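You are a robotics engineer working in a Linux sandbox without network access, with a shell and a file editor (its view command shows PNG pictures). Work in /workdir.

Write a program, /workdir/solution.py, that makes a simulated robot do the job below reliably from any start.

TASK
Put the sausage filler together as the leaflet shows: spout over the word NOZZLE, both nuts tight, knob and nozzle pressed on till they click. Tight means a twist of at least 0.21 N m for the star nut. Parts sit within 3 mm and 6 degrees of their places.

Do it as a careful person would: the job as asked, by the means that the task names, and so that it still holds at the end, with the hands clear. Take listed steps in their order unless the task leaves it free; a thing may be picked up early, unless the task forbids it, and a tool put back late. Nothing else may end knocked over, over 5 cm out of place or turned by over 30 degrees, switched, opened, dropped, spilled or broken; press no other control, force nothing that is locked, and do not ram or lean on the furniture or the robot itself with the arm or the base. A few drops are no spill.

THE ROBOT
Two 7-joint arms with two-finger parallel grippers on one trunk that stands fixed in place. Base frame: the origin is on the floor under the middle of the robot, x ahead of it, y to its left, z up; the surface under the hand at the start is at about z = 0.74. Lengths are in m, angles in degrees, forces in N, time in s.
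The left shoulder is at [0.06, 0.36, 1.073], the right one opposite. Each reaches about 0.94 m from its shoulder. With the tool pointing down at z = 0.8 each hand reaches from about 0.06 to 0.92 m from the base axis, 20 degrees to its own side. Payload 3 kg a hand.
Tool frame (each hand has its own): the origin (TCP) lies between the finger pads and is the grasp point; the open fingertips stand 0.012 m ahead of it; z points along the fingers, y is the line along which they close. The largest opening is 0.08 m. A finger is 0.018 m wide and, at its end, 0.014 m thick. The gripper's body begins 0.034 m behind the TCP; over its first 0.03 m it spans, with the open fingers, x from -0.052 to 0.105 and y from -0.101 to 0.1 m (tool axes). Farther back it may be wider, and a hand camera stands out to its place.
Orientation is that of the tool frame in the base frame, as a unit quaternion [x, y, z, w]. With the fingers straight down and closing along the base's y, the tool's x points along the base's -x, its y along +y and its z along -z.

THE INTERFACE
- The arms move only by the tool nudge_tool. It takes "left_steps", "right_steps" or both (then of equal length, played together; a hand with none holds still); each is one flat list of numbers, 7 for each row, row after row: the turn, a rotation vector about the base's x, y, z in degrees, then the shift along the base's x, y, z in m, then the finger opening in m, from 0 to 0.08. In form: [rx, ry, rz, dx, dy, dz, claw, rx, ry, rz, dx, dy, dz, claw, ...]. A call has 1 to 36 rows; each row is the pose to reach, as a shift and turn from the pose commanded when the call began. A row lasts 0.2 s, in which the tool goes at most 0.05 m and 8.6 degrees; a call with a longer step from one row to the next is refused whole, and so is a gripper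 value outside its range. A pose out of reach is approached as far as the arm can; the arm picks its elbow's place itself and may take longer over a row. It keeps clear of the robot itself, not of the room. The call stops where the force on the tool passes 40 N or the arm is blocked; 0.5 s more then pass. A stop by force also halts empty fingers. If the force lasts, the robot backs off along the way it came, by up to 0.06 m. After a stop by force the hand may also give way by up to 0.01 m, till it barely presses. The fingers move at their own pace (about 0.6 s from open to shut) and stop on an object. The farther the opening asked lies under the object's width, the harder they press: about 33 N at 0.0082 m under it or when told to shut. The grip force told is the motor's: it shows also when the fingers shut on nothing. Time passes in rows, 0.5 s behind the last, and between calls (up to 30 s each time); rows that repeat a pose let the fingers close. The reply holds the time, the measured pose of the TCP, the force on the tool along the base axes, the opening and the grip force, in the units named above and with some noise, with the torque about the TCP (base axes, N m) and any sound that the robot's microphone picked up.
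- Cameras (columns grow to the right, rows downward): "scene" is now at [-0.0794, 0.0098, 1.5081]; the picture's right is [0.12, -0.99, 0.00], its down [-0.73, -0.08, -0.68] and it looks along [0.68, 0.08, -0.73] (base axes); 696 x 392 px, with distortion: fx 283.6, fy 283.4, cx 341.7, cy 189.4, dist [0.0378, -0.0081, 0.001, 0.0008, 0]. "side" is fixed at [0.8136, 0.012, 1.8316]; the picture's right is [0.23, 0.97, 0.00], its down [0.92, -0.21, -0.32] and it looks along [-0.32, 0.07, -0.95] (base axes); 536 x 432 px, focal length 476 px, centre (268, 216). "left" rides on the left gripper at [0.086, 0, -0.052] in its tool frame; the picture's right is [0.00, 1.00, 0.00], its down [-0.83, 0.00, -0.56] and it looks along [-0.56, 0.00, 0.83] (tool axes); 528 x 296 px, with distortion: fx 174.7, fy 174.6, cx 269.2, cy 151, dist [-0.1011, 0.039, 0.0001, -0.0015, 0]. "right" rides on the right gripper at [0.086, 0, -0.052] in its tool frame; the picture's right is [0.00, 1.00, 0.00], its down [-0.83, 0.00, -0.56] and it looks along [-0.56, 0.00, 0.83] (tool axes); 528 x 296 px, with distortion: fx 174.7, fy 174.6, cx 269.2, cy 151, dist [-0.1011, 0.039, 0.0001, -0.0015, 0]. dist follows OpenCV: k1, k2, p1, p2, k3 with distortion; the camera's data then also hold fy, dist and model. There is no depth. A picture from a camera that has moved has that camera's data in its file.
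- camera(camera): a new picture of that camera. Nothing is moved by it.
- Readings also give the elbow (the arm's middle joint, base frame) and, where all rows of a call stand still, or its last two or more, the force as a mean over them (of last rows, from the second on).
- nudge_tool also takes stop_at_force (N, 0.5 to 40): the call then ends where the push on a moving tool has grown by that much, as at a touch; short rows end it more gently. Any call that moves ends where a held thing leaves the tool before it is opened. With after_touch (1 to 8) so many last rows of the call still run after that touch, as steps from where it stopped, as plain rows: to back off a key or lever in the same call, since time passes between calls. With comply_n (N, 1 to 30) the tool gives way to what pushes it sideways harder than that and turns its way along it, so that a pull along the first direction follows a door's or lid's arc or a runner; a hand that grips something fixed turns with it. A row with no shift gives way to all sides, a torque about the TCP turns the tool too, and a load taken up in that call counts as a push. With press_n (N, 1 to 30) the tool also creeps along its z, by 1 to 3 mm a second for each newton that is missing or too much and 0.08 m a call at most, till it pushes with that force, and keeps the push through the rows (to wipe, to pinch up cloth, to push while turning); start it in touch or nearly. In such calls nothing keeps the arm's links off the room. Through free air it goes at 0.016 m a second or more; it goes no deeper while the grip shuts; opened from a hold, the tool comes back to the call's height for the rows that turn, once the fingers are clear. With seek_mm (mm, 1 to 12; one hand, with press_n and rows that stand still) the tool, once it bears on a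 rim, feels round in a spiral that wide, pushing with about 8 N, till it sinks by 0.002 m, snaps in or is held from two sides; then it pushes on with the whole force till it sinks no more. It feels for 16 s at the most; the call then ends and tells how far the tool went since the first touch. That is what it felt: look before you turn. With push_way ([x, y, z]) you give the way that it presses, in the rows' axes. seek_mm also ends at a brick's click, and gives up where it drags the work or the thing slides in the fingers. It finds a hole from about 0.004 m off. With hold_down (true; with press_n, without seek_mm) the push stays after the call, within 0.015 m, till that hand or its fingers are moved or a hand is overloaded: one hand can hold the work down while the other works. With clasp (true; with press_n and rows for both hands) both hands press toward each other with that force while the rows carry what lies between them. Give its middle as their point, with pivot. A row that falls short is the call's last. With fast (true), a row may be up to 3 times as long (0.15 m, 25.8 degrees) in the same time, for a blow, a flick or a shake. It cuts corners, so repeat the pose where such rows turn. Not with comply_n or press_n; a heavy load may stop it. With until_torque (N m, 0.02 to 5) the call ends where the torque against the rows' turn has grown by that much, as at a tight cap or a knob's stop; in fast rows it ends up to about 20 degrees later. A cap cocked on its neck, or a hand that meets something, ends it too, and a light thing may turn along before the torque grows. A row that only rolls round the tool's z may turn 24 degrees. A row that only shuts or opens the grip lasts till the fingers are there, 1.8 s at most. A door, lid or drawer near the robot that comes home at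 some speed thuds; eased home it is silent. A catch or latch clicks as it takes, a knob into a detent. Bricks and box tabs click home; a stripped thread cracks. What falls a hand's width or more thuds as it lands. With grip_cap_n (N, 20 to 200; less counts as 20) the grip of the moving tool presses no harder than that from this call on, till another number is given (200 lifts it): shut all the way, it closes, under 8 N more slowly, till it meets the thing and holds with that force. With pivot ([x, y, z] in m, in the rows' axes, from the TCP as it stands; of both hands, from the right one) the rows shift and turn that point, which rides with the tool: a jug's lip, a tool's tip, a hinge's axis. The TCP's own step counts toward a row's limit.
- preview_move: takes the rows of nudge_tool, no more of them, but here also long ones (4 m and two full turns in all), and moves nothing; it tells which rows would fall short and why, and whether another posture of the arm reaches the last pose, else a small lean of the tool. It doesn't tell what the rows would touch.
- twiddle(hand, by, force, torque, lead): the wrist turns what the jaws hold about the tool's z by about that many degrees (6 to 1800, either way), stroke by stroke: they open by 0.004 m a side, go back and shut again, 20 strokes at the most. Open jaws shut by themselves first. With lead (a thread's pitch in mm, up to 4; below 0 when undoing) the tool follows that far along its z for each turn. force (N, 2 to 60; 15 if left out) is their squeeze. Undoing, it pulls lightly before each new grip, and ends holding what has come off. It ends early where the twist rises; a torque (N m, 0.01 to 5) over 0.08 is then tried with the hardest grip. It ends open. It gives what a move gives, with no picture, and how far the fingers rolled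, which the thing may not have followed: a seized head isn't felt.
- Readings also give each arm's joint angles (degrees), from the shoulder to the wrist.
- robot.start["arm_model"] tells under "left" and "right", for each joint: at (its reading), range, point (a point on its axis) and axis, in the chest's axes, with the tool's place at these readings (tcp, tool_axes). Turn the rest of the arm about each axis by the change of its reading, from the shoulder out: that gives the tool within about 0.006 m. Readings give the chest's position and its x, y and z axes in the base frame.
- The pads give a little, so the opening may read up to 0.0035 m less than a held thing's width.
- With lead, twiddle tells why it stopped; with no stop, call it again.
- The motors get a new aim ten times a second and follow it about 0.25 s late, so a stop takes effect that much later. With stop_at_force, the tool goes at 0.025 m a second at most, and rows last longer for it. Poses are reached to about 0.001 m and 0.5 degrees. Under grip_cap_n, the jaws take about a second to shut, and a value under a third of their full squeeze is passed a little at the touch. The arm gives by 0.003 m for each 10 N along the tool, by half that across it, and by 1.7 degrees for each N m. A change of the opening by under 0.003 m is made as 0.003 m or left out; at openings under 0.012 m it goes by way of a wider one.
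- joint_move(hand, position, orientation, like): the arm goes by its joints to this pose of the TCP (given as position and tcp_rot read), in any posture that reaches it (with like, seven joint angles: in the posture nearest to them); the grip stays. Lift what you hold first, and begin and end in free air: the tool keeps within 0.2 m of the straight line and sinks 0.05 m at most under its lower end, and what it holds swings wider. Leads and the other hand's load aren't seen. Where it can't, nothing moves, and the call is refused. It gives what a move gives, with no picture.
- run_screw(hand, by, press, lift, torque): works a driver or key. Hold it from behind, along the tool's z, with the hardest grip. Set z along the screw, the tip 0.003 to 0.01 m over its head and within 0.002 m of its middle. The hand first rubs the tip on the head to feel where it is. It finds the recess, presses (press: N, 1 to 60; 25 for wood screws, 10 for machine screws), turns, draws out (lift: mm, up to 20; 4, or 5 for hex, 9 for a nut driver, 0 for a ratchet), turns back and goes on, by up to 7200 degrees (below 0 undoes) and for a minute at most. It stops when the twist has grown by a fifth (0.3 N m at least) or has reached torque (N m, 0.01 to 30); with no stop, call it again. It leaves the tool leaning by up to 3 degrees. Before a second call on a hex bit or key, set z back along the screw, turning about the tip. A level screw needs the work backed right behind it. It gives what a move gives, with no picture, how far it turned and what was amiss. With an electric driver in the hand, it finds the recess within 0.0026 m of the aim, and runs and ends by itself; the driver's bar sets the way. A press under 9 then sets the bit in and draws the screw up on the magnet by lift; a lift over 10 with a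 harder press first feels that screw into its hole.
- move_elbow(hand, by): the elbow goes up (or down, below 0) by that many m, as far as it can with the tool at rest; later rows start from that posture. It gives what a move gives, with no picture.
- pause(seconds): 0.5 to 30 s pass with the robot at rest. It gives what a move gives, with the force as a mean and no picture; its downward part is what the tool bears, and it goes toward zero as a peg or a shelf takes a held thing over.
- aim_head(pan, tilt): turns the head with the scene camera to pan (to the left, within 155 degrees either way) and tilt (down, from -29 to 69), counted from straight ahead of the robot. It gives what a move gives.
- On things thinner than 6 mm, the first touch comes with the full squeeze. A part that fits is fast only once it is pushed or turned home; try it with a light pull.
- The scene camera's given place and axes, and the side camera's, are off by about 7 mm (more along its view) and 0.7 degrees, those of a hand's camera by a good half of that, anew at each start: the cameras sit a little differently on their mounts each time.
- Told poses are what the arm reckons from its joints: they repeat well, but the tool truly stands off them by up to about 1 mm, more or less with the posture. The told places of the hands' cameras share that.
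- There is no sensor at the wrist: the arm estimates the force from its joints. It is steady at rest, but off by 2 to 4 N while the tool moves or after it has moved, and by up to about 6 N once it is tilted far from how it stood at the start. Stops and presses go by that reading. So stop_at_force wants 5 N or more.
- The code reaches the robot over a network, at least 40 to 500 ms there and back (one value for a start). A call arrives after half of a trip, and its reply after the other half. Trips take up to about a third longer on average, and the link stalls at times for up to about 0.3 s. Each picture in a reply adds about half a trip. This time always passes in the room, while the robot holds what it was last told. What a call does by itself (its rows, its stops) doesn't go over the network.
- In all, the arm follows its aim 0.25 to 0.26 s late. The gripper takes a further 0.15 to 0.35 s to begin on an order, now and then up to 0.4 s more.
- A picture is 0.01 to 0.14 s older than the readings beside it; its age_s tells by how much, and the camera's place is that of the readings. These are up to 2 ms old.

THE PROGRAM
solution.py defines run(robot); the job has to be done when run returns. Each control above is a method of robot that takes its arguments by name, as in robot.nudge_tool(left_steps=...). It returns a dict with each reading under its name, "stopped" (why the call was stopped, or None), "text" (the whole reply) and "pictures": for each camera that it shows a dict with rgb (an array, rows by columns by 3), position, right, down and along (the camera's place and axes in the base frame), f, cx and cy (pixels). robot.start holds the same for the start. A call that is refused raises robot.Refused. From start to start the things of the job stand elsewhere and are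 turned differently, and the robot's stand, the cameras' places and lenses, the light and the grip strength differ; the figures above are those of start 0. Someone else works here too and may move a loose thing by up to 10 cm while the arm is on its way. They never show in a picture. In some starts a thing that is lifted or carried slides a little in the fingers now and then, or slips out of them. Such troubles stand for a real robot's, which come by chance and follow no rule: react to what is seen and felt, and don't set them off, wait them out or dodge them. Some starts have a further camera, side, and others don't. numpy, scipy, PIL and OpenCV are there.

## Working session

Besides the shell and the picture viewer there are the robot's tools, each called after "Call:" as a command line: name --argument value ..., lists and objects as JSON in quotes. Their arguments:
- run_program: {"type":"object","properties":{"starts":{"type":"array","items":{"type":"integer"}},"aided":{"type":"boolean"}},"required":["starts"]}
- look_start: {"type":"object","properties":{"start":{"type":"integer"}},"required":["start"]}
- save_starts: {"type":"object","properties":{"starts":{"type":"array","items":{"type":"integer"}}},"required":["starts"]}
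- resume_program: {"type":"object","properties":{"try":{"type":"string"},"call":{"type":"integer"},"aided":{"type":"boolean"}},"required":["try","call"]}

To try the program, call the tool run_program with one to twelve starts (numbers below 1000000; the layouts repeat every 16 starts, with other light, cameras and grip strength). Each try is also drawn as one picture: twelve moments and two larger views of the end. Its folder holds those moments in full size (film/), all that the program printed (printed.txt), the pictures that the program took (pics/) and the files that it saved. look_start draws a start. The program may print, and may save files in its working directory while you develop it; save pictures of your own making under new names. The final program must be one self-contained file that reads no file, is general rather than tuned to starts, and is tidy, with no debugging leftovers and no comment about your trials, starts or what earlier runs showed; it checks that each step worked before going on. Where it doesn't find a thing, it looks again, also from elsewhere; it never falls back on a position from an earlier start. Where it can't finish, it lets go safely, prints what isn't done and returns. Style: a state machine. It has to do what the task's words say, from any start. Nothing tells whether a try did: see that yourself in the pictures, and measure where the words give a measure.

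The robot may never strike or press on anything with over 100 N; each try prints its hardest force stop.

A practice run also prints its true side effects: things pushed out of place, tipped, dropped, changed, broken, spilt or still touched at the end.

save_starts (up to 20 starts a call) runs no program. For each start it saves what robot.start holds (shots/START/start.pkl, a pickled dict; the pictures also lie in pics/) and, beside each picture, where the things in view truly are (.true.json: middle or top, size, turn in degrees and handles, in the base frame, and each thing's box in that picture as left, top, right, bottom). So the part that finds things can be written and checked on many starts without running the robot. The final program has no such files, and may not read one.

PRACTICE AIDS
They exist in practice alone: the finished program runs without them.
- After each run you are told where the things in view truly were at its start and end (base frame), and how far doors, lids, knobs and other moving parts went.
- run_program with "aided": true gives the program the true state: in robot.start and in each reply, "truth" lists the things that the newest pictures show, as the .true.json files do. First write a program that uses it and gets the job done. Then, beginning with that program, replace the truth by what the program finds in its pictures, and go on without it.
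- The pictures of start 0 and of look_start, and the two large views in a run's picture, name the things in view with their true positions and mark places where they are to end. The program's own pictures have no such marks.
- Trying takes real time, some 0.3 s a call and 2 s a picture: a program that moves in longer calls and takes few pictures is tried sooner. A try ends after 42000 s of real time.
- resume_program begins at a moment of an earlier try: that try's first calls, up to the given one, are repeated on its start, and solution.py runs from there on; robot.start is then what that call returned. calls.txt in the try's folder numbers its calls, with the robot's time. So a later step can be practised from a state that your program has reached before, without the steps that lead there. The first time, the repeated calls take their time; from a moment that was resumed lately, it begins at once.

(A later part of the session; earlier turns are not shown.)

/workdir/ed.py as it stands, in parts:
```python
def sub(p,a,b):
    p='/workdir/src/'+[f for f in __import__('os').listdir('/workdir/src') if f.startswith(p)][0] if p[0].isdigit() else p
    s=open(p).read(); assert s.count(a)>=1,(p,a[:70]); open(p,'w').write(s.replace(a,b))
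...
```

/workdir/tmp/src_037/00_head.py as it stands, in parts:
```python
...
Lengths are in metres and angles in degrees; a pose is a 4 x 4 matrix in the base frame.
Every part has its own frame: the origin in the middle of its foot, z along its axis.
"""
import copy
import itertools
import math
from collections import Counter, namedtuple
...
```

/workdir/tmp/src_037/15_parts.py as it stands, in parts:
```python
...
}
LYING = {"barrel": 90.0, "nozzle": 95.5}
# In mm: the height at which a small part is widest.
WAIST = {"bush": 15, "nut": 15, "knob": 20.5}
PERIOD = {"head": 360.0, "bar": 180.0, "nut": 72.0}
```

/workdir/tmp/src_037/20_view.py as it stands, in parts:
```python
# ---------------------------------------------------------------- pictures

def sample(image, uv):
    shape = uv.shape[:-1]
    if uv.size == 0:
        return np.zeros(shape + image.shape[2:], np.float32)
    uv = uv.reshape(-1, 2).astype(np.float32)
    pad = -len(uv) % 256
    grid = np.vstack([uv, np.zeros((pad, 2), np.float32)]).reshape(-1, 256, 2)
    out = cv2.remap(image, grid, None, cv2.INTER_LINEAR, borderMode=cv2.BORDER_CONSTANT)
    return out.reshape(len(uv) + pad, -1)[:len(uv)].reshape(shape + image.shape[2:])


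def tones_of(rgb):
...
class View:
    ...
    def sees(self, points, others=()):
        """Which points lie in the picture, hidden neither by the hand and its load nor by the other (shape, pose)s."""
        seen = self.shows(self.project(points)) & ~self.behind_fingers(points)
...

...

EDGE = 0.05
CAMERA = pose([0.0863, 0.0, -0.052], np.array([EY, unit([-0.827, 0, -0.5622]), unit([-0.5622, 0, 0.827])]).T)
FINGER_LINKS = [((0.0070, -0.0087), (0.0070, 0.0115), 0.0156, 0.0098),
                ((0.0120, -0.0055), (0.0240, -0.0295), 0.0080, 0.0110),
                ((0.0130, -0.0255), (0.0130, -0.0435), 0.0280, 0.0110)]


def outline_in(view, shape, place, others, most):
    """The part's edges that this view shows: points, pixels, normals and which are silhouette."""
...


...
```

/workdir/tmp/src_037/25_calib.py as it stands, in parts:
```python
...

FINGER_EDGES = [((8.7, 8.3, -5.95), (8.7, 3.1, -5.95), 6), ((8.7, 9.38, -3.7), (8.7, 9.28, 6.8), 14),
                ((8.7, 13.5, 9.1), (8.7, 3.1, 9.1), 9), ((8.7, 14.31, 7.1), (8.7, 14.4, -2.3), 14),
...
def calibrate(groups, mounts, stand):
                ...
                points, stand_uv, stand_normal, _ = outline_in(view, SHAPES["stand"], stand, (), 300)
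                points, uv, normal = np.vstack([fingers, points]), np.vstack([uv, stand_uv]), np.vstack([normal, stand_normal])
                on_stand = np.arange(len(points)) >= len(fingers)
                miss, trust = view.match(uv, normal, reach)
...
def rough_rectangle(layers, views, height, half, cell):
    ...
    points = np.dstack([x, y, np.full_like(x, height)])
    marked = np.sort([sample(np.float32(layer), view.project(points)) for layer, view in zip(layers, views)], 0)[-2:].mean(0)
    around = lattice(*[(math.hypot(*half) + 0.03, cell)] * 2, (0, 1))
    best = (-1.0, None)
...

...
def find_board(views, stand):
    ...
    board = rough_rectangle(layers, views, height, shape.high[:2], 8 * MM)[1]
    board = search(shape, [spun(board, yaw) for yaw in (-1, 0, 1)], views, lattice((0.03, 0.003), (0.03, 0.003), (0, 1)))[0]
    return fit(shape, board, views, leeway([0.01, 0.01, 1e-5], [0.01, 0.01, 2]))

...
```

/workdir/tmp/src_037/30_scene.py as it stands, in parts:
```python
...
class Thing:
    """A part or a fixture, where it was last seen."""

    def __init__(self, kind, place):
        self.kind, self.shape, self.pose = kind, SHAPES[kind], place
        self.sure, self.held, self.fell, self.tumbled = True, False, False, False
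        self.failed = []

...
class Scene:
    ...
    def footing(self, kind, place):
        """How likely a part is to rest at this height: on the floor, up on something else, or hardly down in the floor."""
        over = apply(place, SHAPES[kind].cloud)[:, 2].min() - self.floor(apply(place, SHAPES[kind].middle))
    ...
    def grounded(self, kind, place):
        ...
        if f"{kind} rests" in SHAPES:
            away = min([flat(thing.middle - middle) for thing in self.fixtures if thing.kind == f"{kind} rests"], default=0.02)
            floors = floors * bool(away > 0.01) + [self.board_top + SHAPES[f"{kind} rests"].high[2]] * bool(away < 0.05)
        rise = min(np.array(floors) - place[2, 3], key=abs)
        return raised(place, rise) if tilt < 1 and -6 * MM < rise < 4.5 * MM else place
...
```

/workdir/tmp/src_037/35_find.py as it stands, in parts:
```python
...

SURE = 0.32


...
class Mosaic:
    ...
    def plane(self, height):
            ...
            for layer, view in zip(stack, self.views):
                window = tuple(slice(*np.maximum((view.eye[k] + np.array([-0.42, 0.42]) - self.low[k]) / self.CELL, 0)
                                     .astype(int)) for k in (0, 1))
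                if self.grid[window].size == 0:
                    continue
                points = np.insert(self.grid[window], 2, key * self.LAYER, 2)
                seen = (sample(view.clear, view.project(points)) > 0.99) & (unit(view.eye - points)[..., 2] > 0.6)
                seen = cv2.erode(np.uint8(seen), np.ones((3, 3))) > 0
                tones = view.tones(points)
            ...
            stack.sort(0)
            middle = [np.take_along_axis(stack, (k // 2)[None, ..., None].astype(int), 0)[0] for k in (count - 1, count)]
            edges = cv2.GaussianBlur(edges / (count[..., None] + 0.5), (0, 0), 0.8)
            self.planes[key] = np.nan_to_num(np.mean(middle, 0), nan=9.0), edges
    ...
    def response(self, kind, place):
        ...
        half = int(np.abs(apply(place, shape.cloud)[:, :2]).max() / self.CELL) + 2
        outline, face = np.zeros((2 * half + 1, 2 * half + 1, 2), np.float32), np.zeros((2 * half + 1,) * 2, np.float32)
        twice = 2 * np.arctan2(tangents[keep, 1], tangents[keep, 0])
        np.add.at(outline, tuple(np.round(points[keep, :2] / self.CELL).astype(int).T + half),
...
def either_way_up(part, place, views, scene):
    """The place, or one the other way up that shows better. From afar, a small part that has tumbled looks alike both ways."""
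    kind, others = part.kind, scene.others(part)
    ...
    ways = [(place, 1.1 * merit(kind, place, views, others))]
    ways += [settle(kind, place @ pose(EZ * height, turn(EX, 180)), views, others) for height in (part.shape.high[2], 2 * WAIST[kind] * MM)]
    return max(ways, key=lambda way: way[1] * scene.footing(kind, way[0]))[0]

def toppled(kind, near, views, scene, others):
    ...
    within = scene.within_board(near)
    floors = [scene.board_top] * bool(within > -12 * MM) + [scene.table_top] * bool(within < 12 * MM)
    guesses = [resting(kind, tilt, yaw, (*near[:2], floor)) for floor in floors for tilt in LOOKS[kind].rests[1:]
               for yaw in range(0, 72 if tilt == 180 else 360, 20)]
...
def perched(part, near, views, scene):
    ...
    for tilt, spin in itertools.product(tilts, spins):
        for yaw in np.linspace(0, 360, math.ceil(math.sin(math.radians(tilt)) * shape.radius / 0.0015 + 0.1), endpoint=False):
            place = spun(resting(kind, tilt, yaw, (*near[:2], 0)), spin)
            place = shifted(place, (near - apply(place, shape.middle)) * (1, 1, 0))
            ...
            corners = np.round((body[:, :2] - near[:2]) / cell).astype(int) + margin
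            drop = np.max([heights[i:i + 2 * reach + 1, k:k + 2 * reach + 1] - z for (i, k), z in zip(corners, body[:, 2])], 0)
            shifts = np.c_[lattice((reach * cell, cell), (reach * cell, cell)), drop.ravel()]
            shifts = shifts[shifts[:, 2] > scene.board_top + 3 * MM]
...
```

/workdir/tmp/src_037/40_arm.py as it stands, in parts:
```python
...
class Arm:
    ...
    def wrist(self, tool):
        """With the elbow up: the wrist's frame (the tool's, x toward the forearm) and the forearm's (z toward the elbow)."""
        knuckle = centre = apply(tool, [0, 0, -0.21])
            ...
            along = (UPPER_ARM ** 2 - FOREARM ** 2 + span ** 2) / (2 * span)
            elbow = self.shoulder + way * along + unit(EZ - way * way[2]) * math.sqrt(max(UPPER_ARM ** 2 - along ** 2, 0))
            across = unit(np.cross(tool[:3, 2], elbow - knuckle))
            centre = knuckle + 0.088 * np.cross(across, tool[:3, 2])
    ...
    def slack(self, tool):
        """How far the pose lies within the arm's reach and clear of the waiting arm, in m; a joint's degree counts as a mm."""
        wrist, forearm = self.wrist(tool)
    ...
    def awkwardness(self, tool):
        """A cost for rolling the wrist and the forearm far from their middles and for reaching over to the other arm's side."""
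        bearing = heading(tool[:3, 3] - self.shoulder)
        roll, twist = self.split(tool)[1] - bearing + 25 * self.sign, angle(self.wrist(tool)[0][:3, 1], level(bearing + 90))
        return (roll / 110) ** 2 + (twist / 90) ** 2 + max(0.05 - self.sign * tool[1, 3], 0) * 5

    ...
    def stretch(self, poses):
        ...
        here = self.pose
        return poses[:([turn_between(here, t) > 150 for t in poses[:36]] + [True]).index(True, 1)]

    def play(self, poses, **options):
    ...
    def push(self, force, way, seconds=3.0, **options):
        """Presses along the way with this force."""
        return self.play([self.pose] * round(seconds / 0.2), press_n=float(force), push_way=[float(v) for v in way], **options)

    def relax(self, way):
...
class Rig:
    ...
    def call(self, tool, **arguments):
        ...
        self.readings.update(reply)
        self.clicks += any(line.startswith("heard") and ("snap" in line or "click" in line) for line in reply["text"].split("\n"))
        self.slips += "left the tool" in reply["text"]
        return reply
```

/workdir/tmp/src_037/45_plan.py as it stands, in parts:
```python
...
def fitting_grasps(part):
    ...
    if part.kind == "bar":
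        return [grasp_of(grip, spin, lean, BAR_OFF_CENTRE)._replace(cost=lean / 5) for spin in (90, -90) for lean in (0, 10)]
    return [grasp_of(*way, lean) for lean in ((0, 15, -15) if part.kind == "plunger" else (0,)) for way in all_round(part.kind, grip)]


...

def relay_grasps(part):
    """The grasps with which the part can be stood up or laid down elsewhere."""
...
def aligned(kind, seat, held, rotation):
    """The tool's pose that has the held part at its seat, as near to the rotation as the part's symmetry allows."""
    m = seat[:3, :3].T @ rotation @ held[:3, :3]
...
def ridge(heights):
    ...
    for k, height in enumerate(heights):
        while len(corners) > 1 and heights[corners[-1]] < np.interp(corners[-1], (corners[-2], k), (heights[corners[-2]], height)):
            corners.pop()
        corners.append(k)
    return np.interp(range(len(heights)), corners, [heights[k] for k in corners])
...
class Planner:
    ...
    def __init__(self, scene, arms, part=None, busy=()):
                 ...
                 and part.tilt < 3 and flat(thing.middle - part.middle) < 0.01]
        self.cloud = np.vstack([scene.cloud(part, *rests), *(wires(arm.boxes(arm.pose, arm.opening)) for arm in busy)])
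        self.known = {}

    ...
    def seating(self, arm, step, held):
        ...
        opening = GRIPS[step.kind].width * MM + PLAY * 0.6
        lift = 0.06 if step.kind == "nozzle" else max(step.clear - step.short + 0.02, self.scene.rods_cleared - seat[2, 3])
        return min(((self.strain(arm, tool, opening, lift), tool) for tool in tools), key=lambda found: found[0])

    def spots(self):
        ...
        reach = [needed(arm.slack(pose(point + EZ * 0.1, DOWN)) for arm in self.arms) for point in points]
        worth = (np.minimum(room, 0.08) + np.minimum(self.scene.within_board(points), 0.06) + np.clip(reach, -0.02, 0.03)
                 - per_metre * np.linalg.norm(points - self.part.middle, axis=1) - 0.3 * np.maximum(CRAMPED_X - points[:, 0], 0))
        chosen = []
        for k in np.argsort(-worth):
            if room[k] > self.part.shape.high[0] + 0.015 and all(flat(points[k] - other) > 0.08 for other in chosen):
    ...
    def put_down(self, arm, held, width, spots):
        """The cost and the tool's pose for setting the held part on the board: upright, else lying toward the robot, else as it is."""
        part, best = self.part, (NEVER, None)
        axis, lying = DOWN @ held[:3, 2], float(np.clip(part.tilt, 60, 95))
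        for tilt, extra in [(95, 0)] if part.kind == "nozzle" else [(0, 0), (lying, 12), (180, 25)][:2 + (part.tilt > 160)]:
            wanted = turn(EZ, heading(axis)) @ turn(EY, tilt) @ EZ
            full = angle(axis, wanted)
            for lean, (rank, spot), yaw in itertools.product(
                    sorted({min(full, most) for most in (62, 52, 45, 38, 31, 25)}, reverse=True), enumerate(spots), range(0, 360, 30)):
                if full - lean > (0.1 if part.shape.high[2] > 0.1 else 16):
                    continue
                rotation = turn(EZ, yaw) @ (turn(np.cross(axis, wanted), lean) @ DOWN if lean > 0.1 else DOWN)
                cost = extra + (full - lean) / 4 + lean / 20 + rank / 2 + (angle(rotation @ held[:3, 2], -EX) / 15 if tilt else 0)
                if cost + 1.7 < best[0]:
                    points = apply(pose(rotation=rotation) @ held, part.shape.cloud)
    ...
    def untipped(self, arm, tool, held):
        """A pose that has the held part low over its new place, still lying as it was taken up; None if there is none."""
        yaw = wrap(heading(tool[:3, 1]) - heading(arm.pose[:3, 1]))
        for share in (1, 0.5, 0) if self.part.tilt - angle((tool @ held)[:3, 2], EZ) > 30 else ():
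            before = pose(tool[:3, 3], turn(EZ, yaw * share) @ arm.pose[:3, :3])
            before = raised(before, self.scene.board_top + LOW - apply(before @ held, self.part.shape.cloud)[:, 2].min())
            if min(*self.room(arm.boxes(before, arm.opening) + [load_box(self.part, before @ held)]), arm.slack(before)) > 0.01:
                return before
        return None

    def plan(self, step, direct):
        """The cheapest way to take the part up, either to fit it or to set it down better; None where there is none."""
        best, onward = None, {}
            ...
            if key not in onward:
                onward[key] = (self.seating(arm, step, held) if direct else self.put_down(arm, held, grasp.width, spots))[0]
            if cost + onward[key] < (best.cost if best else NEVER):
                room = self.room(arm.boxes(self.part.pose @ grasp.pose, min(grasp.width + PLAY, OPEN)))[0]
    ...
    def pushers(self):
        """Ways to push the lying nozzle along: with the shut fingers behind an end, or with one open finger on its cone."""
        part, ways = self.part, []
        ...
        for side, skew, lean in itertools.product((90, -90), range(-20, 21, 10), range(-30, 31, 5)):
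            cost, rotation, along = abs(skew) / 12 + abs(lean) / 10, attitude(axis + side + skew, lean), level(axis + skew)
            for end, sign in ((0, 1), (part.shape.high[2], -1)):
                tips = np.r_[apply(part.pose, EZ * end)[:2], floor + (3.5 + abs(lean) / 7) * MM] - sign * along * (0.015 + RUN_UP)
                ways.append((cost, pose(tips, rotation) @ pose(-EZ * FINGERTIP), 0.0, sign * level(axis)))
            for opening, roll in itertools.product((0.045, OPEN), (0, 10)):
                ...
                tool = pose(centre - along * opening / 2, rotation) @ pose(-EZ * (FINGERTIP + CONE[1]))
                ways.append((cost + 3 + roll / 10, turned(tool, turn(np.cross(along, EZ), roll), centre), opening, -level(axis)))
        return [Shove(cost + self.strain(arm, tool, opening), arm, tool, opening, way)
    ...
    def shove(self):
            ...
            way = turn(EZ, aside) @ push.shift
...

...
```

```bash
cd /workdir && cat ed.py && cat > tmp/e1.py <<'E'
import sys; sys.path.insert(0,'/workdir')
from ed import *
# ---- 00
sub('00','''Every part has its own frame: the origin in the middle of its foot, z along its axis.
"""''','''Every part has its own frame: the origin in the middle of its foot, z along its axis.

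From the top down: geometry, models of the parts, fitting them to pictures, the scene, the arms,
the choice of grips and ways, moving and looking (Worker), and the state machine (Job).
"""''')
# ---- 20
sub('20','''# ---------------------------------------------------------------- pictures

def sample''','''# ---------------------------------------------------------------- pictures

# The strength at which an edge counts half.
EDGE = 0.05
# A hand's camera in its tool's frame.
CAMERA = pose([0.0863, 0.0, -0.052], np.array([EY, unit([-0.827, 0, -0.5622]), unit([-0.5622, 0, 0.827])]).T)
# The pieces of a finger as the camera sees them: both ends as (y, z), the thickness and half the width.
FINGER_LINKS = [((0.0070, -0.0087), (0.0070, 0.0115), 0.0156, 0.0098),
                ((0.0120, -0.0055), (0.0240, -0.0295), 0.0080, 0.0110),
                ((0.0130, -0.0255), (0.0130, -0.0435), 0.0280, 0.0110)]


def sample''')
sub('20','''EDGE = 0.05
CAMERA = pose([0.0863, 0.0, -0.052], np.array([EY, unit([-0.827, 0, -0.5622]), unit([-0.5622, 0, 0.827])]).T)
FINGER_LINKS = [((0.0070, -0.0087), (0.0070, 0.0115), 0.0156, 0.0098),
                ((0.0120, -0.0055), (0.0240, -0.0295), 0.0080, 0.0110),
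                ((0.0130, -0.0255), (0.0130, -0.0435), 0.0280, 0.0110)]


def outline_in''','def outline_in')
sub('20','''        """Which points lie in the picture, hidden neither by the hand and its load nor by the other (shape, pose)s."""''',
 '''        """Which points lie in the picture, hidden neither by the hand and its load nor by the others."""''')
sub('15','''PERIOD = {''','''# The turn about its axis after which a part that isn't round looks the same again.
PERIOD = {''')
sub('15','''LYING = {''','''# The tilt of a long part's axis when it lies on a level floor.
LYING = {''')
sub('25','''FINGER_EDGES = [''','''# In mm: both ends of each of a finger's sharp edges, and how many points to take along it.
FINGER_EDGES = [''')
sub('25','''                points, uv, normal = np.vstack([fingers, points]), np.vstack([uv, stand_uv]), np.vstack([normal, stand_normal])
''','''                points = np.vstack([fingers, points])
                uv, normal = np.vstack([uv, stand_uv]), np.vstack([normal, stand_normal])
''')
sub('25','''    marked = np.sort([sample(np.float32(layer), view.project(points)) for layer, view in zip(layers, views)], 0)[-2:].mean(0)
''','''    marks = [sample(np.float32(layer), view.project(points)) for layer, view in zip(layers, views)]
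    marked = np.sort(marks, 0)[-2:].mean(0)
''')
sub('25','''    board = search(shape, [spun(board, yaw) for yaw in (-1, 0, 1)], views, lattice((0.03, 0.003), (0.03, 0.003), (0, 1)))[0]
''','''    guesses = [spun(board, yaw) for yaw in (-1, 0, 1)]
    board = search(shape, guesses, views, lattice((0.03, 0.003), (0.03, 0.003), (0, 1)))[0]
''')
# ---- 30
sub('30','''            away = min([flat(thing.middle - middle) for thing in self.fixtures if thing.kind == f"{kind} rests"], default=0.02)
            floors = floors * bool(away > 0.01) + [self.board_top + SHAPES[f"{kind} rests"].high[2]] * bool(away < 0.05)
''','''            rests = [thing for thing in self.fixtures if thing.kind == f"{kind} rests"]
            away = min([flat(thing.middle - middle) for thing in rests], default=0.02)
            if away <= 0.01:
                floors.clear()
            if away < 0.05:
                floors.append(self.board_top + SHAPES[f"{kind} rests"].high[2])
''')
sub('30','''        """How likely a part is to rest at this height: on the floor, up on something else, or hardly down in the floor."""''',
'''        """How likely a part is to rest at this height: on the floor, up on something, or hardly down in it."""''')
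sub('30','''    """A part or a fixture, where it was last seen."""
''','''    """A part or a fixture, where it was last seen.

    It is `sure` while that place can be trusted, `fell` until it is seen after a fall, and `tumbled` once it may lie
    any way up. `failed` lists the arms and tool poses with which it didn't come up.
    """
''')
# ---- 35
sub('35','''SURE = 0.32
''','''# The merit from which a find is beyond doubt.
SURE = 0.32
''')
sub('35','''    """The place, or one the other way up that shows better. From afar, a small part that has tumbled looks alike both ways."""''',
'''    """The place, or one the other way up that shows better. From afar, a small part looks alike both ways."""''')
sub('35','''    ways += [settle(kind, place @ pose(EZ * height, turn(EX, 180)), views, others) for height in (part.shape.high[2], 2 * WAIST[kind] * MM)]
''','''    for height in (part.shape.high[2], 2 * WAIST[kind] * MM):
        ways.append(settle(kind, place @ pose(EZ * height, turn(EX, 180)), views, others))
''')
sub('35','''    floors = [scene.board_top] * bool(within > -12 * MM) + [scene.table_top] * bool(within < 12 * MM)
''','''    floors = itertools.compress([scene.board_top, scene.table_top], [within > -12 * MM, within < 12 * MM])
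''')
sub('35','''        for yaw in np.linspace(0, 360, math.ceil(math.sin(math.radians(tilt)) * shape.radius / 0.0015 + 0.1), endpoint=False):
''','''        headings = math.ceil(math.sin(math.radians(tilt)) * shape.radius / 0.0015 + 0.1)
        for yaw in np.linspace(0, 360, headings, endpoint=False):
''')
sub('35','''            drop = np.max([heights[i:i + 2 * reach + 1, k:k + 2 * reach + 1] - z for (i, k), z in zip(corners, body[:, 2])], 0)
''','''            side = 2 * reach + 1
            drop = np.max([heights[i:i + side, k:k + side] - z for (i, k), z in zip(corners, body[:, 2])], 0)
''')
sub('35','''        outline, face = np.zeros((2 * half + 1, 2 * half + 1, 2), np.float32), np.zeros((2 * half + 1,) * 2, np.float32)
''','''        side = 2 * half + 1
        outline, face = np.zeros((side, side, 2), np.float32), np.zeros((side, side), np.float32)
''')
sub('35','''                window = tuple(slice(*np.maximum((view.eye[k] + np.array([-0.42, 0.42]) - self.low[k]) / self.CELL, 0)
                                     .astype(int)) for k in (0, 1))
''','''                spans = (view.eye[:2, None] + [-0.42, 0.42] - self.low[:, None]) / self.CELL
                window = tuple(slice(*span) for span in np.maximum(spans, 0).astype(int))
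''')
sub('35','''            middle = [np.take_along_axis(stack, (k // 2)[None, ..., None].astype(int), 0)[0] for k in (count - 1, count)]
''','''            ranks = [(k // 2)[None, ..., None].astype(int) for k in (count - 1, count)]
            middle = [np.take_along_axis(stack, rank, 0)[0] for rank in ranks]
''')
sub('35','''                seen = (sample(view.clear, view.project(points)) > 0.99) & (unit(view.eye - points)[..., 2] > 0.6)
''','''                seen = (sample(view.clear, view.project(points)) > 0.99) & (unit(view.eye - points)[..., 2] > 0.6)
''')
# ---- 40
sub('40','''        """With the elbow up: the wrist's frame (the tool's, x toward the forearm) and the forearm's (z toward the elbow)."""''',
'''        """With the elbow up: the wrist's frame (the tool's, x toward the forearm) and the forearm's (z up it)."""''')
sub('40','''        """How far the pose lies within the arm's reach and clear of the waiting arm, in m; a joint's degree counts as a mm."""''',
'''        """How far the pose lies within reach and clear of the waiting arm. A joint's degree counts as a mm."""''')
sub('40','''        """A cost for rolling the wrist and the forearm far from their middles and for reaching over to the other arm's side."""''',
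'''        """A cost for rolling the wrist and the forearm far and for reaching over to the other arm's side."""''')
sub('40','''        roll, twist = self.split(tool)[1] - bearing + 25 * self.sign, angle(self.wrist(tool)[0][:3, 1], level(bearing + 90))
''','''        roll = self.split(tool)[1] - bearing + 25 * self.sign
        twist = angle(self.wrist(tool)[0][:3, 1], level(bearing + 90))
''')
sub('40','''            elbow = self.shoulder + way * along + unit(EZ - way * way[2]) * math.sqrt(max(UPPER_ARM ** 2 - along ** 2, 0))
''','''            up = math.sqrt(max(UPPER_ARM ** 2 - along ** 2, 0))
            elbow = self.shoulder + way * along + unit(EZ - way * way[2]) * up
''')
sub('40','''        return poses[:([turn_between(here, t) > 150 for t in poses[:36]] + [True]).index(True, 1)]
''','''        too_far = [turn_between(here, t) > 150 for t in poses[:36]] + [True]
        return poses[:too_far.index(True, 1)]
''')
sub('40','''        return self.play([self.pose] * round(seconds / 0.2), press_n=float(force), push_way=[float(v) for v in way], **options)
''','''        still = [self.pose] * round(seconds / 0.2)
        return self.play(still, press_n=float(force), push_way=[float(v) for v in way], **options)
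''')
sub('40','''        self.clicks += any(line.startswith("heard") and ("snap" in line or "click" in line) for line in reply["text"].split("\\n"))
''','''        sounds = [line for line in reply["text"].split("\\n") if line.startswith("heard")]
        self.clicks += any("snap" in sound or "click" in sound for sound in sounds)
''')
# ---- 45
sub('45','''    return [grasp_of(*way, lean) for lean in ((0, 15, -15) if part.kind == "plunger" else (0,)) for way in all_round(part.kind, grip)]
''','''    leans = (0, 15, -15) if part.kind == "plunger" else (0,)
    return [grasp_of(*way, lean) for lean in leans for way in all_round(part.kind, grip)]
''')
sub('45','''        return [grasp_of(grip, spin, lean, BAR_OFF_CENTRE)._replace(cost=lean / 5) for spin in (90, -90) for lean in (0, 10)]
''','''        return [grasp_of(grip, spin, lean, BAR_OFF_CENTRE)._replace(cost=lean / 5)
                for spin in (90, -90) for lean in (0, 10)]
''')
redef('45','relay_grasps','''def upright_grasps(part):
    """Grasps from above for moving a part that stands upright."""
    grip, grasps = GRIPS[part.kind], []
    if part.kind == "nozzle":
        grip = grip._replace(height=78, width=14)
    if part.kind in ("nut", "knob"):
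        shallow = grip._replace(back=grip.back + 3.5)
        grasps += [grasp_of(*way)._replace(cost=3) for way in all_round(part.kind, shallow)]
    if part.kind == "bar":
        variants = [(0, -25), (0, 0), (0, 25)]
    else:
        variants = [(0, 0)] if grip.aside else [(0, 0), (20, 0), (-20, 0)]
    return grasps + [grasp_of(*way, *variant) for way in all_round(part.kind, grip) for variant in variants]


def inverted_grasps(part):
    """Grasps for a part that stands on its head."""
    grips = RIGHTING_GRIPS.get(part.kind, [GRIPS[part.kind]])
    spins = range(-90, 270, 36 if part.kind == "nut" else 10)
    if part.kind == "head":
        grips, spins = [HEAD_BY_FOOT], (0, 180)
    leans = (0, 15, -15, 20, -20, 25, -25, 35, -35)
    return [grasp_of(grip._replace(back=back), spin, 180 + lean)._replace(cost=back / 2)
            for grip, back, spin, lean in itertools.product(grips, (7, 10, 13), spins, leans)]


def lying_grasps(part):
    """Grasps across a part that lies on its side."""
    grasps, up = [], part.pose[2, :3]
    grips, leans = RIGHTING_GRIPS.get(part.kind, [GRIPS[part.kind]]), (-15, 0, 15, 25, 31, 38, 45, 52)
    for grip, back, spin, lean in itertools.product(grips, (-2, 2, 5, 8), (0, 180), leans):
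        grasp = grasp_of(grip._replace(back=back), heading(up) + spin, lean - part.tilt if spin else part.tilt - lean)
        for skew in (0, -20, 20, -35, 35, -45, 45) if part.kind == "nozzle" and lean < 20 else (0,):
            grasps.append(Grasp(turned(grasp.pose, turn(up, skew), EZ * grip.height * MM),
                                grasp.width + abs(skew) * 0.4 * MM, back / 6 + abs(skew) / 10 + (grip.width < 20)))
    return grasps


def relay_grasps(part):
    """The grasps with which the part can be stood up or laid down elsewhere."""
    if part.tilt > 160:
        return inverted_grasps(part)
    grasps = plumb_grasps(part) if 3 < part.tilt < 50 else []
    return grasps + (upright_grasps(part) if part.tilt < 25 else lying_grasps(part))
''',indent='')
sub('45','''    """The tool's pose that has the held part at its seat, as near to the rotation as the part's symmetry allows."""''',
'''    """The tool's pose that has the held part at its seat, as near to the rotation as the part's symmetry allows."""''')
sub('45','''        while len(corners) > 1 and heights[corners[-1]] < np.interp(corners[-1], (corners[-2], k), (heights[corners[-2]], height)):
            corners.pop()
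''','''        while len(corners) > 1:
            before, last = corners[-2:]
            if heights[last] >= np.interp(last, (before, k), (heights[before], height)):
                break
            corners.pop()
''')
sub('45','''        self.cloud = np.vstack([scene.cloud(part, *rests), *(wires(arm.boxes(arm.pose, arm.opening)) for arm in busy)])
''','''        arms_at_work = [wires(arm.boxes(arm.pose, arm.opening)) for arm in busy]
        self.cloud = np.vstack([scene.cloud(part, *rests), *arms_at_work])
''')
sub('45','''        lift = 0.06 if step.kind == "nozzle" else max(step.clear - step.short + 0.02, self.scene.rods_cleared - seat[2, 3])
''','''        lift = max(step.clear - step.short + 0.02, self.scene.rods_cleared - seat[2, 3])
        if step.kind == "nozzle":
            lift = HOVER
''')
sub('45','''        worth = (np.minimum(room, 0.08) + np.minimum(self.scene.within_board(points), 0.06) + np.clip(reach, -0.02, 0.03)
                 - per_metre * np.linalg.norm(points - self.part.middle, axis=1) - 0.3 * np.maximum(CRAMPED_X - points[:, 0], 0))
''','''        worth = (np.minimum(room, 0.08) + np.minimum(self.scene.within_board(points), 0.06)
                 + np.clip(reach, -0.02, 0.03) - per_metre * np.linalg.norm(points - self.part.middle, axis=1)
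                 - 0.3 * np.maximum(CRAMPED_X - points[:, 0], 0))
''')
sub('45','''        """The cost and the tool's pose for setting the held part on the board: upright, else lying toward the robot, else as it is."""
        part, best = self.part, (NEVER, None)
        axis, lying = DOWN @ held[:3, 2], float(np.clip(part.tilt, 60, 95))
        for tilt, extra in [(95, 0)] if part.kind == "nozzle" else [(0, 0), (lying, 12), (180, 25)][:2 + (part.tilt > 160)]:
''','''        """The cost and the tool's pose for setting the held part on the board.

        It is stood upright if it can be, else laid down toward the robot, else left on its head.
        """
        part, best, axis = self.part, (NEVER, None), DOWN @ held[:3, 2]
        tilts = [(0, 0), (float(np.clip(part.tilt, 60, 95)), 12)]
        if part.tilt > 160:
            tilts.append((180, 25))
        for tilt, extra in [(95, 0)] if part.kind == "nozzle" else tilts:
''')
sub('45','''            for lean, (rank, spot), yaw in itertools.product(
                    sorted({min(full, most) for most in (62, 52, 45, 38, 31, 25)}, reverse=True), enumerate(spots), range(0, 360, 30)):
''','''            leans = sorted({min(full, most) for most in (62, 52, 45, 38, 31, 25)}, reverse=True)
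            for lean, (rank, spot), yaw in itertools.product(leans, enumerate(spots), range(0, 360, 30)):
''')
sub('45','''                cost = extra + (full - lean) / 4 + lean / 20 + rank / 2 + (angle(rotation @ held[:3, 2], -EX) / 15 if tilt else 0)
''','''                askew = angle(rotation @ held[:3, 2], -EX) if tilt else 0
                cost = extra + (full - lean) / 4 + lean / 20 + rank / 2 + askew / 15
''')
sub('45','''        """A pose that has the held part low over its new place, still lying as it was taken up; None if there is none."""
        yaw = wrap(heading(tool[:3, 1]) - heading(arm.pose[:3, 1]))
        for share in (1, 0.5, 0) if self.part.tilt - angle((tool @ held)[:3, 2], EZ) > 30 else ():
            before = pose(tool[:3, 3], turn(EZ, yaw * share) @ arm.pose[:3, :3])
            before = raised(before, self.scene.board_top + LOW - apply(before @ held, self.part.shape.cloud)[:, 2].min())
            if min(*self.room(arm.boxes(before, arm.opening) + [load_box(self.part, before @ held)]), arm.slack(before)) > 0.01:
                return before
''','''        """A pose that has the held part low over its new place, still lying as it was taken up; or None."""
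        if self.part.tilt - angle((tool @ held)[:3, 2], EZ) <= 30:
            return None
        yaw = wrap(heading(tool[:3, 1]) - heading(arm.pose[:3, 1]))
        for share in (1, 0.5, 0):
            before = pose(tool[:3, 3], turn(EZ, yaw * share) @ arm.pose[:3, :3])
            lowest = apply(before @ held, self.part.shape.cloud)[:, 2].min()
            before = raised(before, self.scene.board_top + LOW - lowest)
            boxes = arm.boxes(before, arm.opening) + [load_box(self.part, before @ held)]
            if min(*self.room(boxes), arm.slack(before)) > 0.01:
                return before
''')
sub('45','''        """The cheapest way to take the part up, either to fit it or to set it down better; None where there is none."""''',
'''        """The cheapest way to take the part up, either to fit it or to set it down better; or None."""''')
sub('45','''                onward[key] = (self.seating(arm, step, held) if direct else self.put_down(arm, held, grasp.width, spots))[0]
''','''                landing = self.seating(arm, step, held) if direct else self.put_down(arm, held, grasp.width, spots)
                onward[key] = landing[0]
''')
sub('45','''        """Ways to push the lying nozzle along: with the shut fingers behind an end, or with one open finger on its cone."""''',
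'''        """Ways to push the lying nozzle along: the shut fingers behind an end, or one open finger on its cone."""''')
sub('45','''            cost, rotation, along = abs(skew) / 12 + abs(lean) / 10, attitude(axis + side + skew, lean), level(axis + skew)
''','''            cost = abs(skew) / 12 + abs(lean) / 10
            rotation, along = attitude(axis + side + skew, lean), level(axis + skew)
''')
sub('45','''                tips = np.r_[apply(part.pose, EZ * end)[:2], floor + (3.5 + abs(lean) / 7) * MM] - sign * along * (0.015 + RUN_UP)
''','''                low_end = np.r_[apply(part.pose, EZ * end)[:2], floor + (3.5 + abs(lean) / 7) * MM]
                tips = low_end - sign * along * (0.015 + RUN_UP)
''')
sub('45','''                ways.append((cost + 3 + roll / 10, turned(tool, turn(np.cross(along, EZ), roll), centre), opening, -level(axis)))
''','''                tool = turned(tool, turn(np.cross(along, EZ), roll), centre)
                ways.append((cost + 3 + roll / 10, tool, opening, -level(axis)))
''')
sub('45','''        for push, aside in itertools.product(sorted(self.pushers(), key=lambda push: push.cost)[:100], range(-30, 31, 5)):
''','''        pushes = sorted(self.pushers(), key=lambda push: push.cost)[:100]
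        for push, aside in itertools.product(pushes, range(-30, 31, 5)):
''')
sub('45','''                if any(self.strain(arm, shifted(part.pose, way * (length - 0.015)) @ grasp.pose, grasp.width + PLAY) < 6
''','''                moved = shifted(part.pose, way * (length - 0.015))
                if any(self.strain(arm, moved @ grasp.pose, grasp.width + PLAY) < 6
''')
sub('45','''            tools = [pose(apply(place, EZ * (height + 9) * MM), attitude(heading(place[:3, 2]) + yaw)) for yaw in (0, 180)]
''','''            before_tip = apply(place, EZ * (height + 9) * MM)
            tools = [pose(before_tip, attitude(heading(place[:3, 2]) + yaw)) for yaw in (0, 180)]
''')
sub('45','''        cost, arm, tool = min(((self.strain(arm, tool, opening * MM), arm, tool) for arm in self.arms for tool in tools),
                              key=lambda found: found[0])
''','''        ways = [(self.strain(arm, tool, opening * MM), arm, tool) for arm in self.arms for tool in tools]
        cost, arm, tool = min(ways, key=lambda way: way[0])
''')
sub('45','''                found += [(distance * 20 + arm.awkwardness(tool) - 5 * share, arm, tool)] * bool(share > 0.1)
''','''                if share > 0.1:
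                    found.append((distance * 20 + arm.awkwardness(tool) - 5 * share, arm, tool))
''')
sub('45','''        """The lowest lane by which the loaded hand can come across to over the seat: its start, and where to stop and look."""''',
'''        """The lowest lane by which the loaded hand can come to over the seat: its start, and where to look."""''')
sub('45','''        ways = [sign * unit(axis * (1, 1, 0)) for axis in (over[:3, 1], self.scene.stand.pose[:3, 0]) for sign in (1, -1)]
        ways = sorted((way for way in ways if abs(way @ over[:3, 1]) > 0.6), key=lambda way: way @ (over[:3, 3] - arm.position))
''','''        axes = [unit(axis * (1, 1, 0)) for axis in (over[:3, 1], self.scene.stand.pose[:3, 0])]
        ways = [sign * axis for axis in axes if abs(axis @ over[:3, 1]) > 0.6 for sign in (1, -1)]
        ways.sort(key=lambda way: way @ (over[:3, 3] - arm.position))
''')
sub('45','''        """Waypoints to the goal: up, across as low as there is room, and down. None where there is no such way."""''',
'''        """Waypoints to the goal: up, across as low as there is room, and down. None where there is no such way."""''')
E
rm -rf tmp/src_pre_tidy; cp -r src tmp/src_pre_tidy; diff -rq src tmp/src_037; python3 tmp/e1.py && awk 'length > 120 {print FILENAME": "FNR": "$0}' src/[0-4]*.py
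```

```text
def sub(p,a,b):
    p='/workdir/src/'+[f for f in __import__('os').listdir('/workdir/src') if f.startswith(p)][0] if p[0].isdigit() else p
    s=open(p).read(); assert s.count(a)>=1,(p,a[:70]); open(p,'w').write(s.replace(a,b))
def redef(p,name,new,indent='    '):
    """replace a whole def (method by default) by new text"""
    import re,os
    p='/workdir/src/'+[f for f in os.listdir('/workdir/src') if f.startswith(p)][0]; s=open(p).read()
    m=re.search(r'^'+indent+r'def '+name+r'\(.*\n(?:(?:'+indent+r' .*)?\n)*',s,re.M); assert m,name
    old=m.group(0); tail=old[len(old.rstrip('\n')):]
    open(p,'w').write(s[:m.start()]+(new.strip('\n')+tail if new.strip() else '')+s[m.end():])
src/15_parts.py: 29:     "knob": Shape([Lathe([(5, 0), (12, 0), (12, 7), (20.3, 14.5), (22, 18.5), (22, 22.5), (20.5, 25.8), (17, 28), (11, 29.5), (0, 30), (0, 15),
src/30_scene.py: 41: HAND_BOXES = [box(-17, 17, -102, 102, -46, -34.5), box(-26, 26, -102, 102, -92, -44), box(-32, 32, -102, 102, -105, -88),
src/35_find.py: 225:     votes = sum(edge_votes(view, points, normal, shifts[likely] - middle) for view, (points, _, normal, _) in outlines if len(points))
src/40_arm.py: 8: PARKED_LINKS = np.vstack([np.linspace([0.06, 0.36, 1.07], [0.19, 0.4, 1.37], 8), np.linspace([0.19, 0.4, 1.37], [0.6, 0.57, 1.28], 10)])
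src/40_arm.py: 88:         return min(UPPER_ARM + FOREARM - 0.015 - span, span - 0.2, spare * MM, elbow @ level(bearing) + 0.25, apart - 0.2)
src/45_plan.py: 23:          "plunger": Grip(158, 2, 0, 10), "bar": Grip(8, 7, 0, 36), "bush": Grip(18, 9, 0, 28), "nut": Grip(15, 8, 0, 31),
src/45_plan.py: 29: BEARINGS = {"head": (47, 52), "ring": (5, 25), "barrel": (105, 44), "plunger": (167, 0), "bar": (12, 0), "bush": (20, 14),
src/45_plan.py: 327:             return min(gap(points, self.scene.walls), things.query(points)[0].min(), gap(points + EZ * 6 * MM, self.scene.floors))
```

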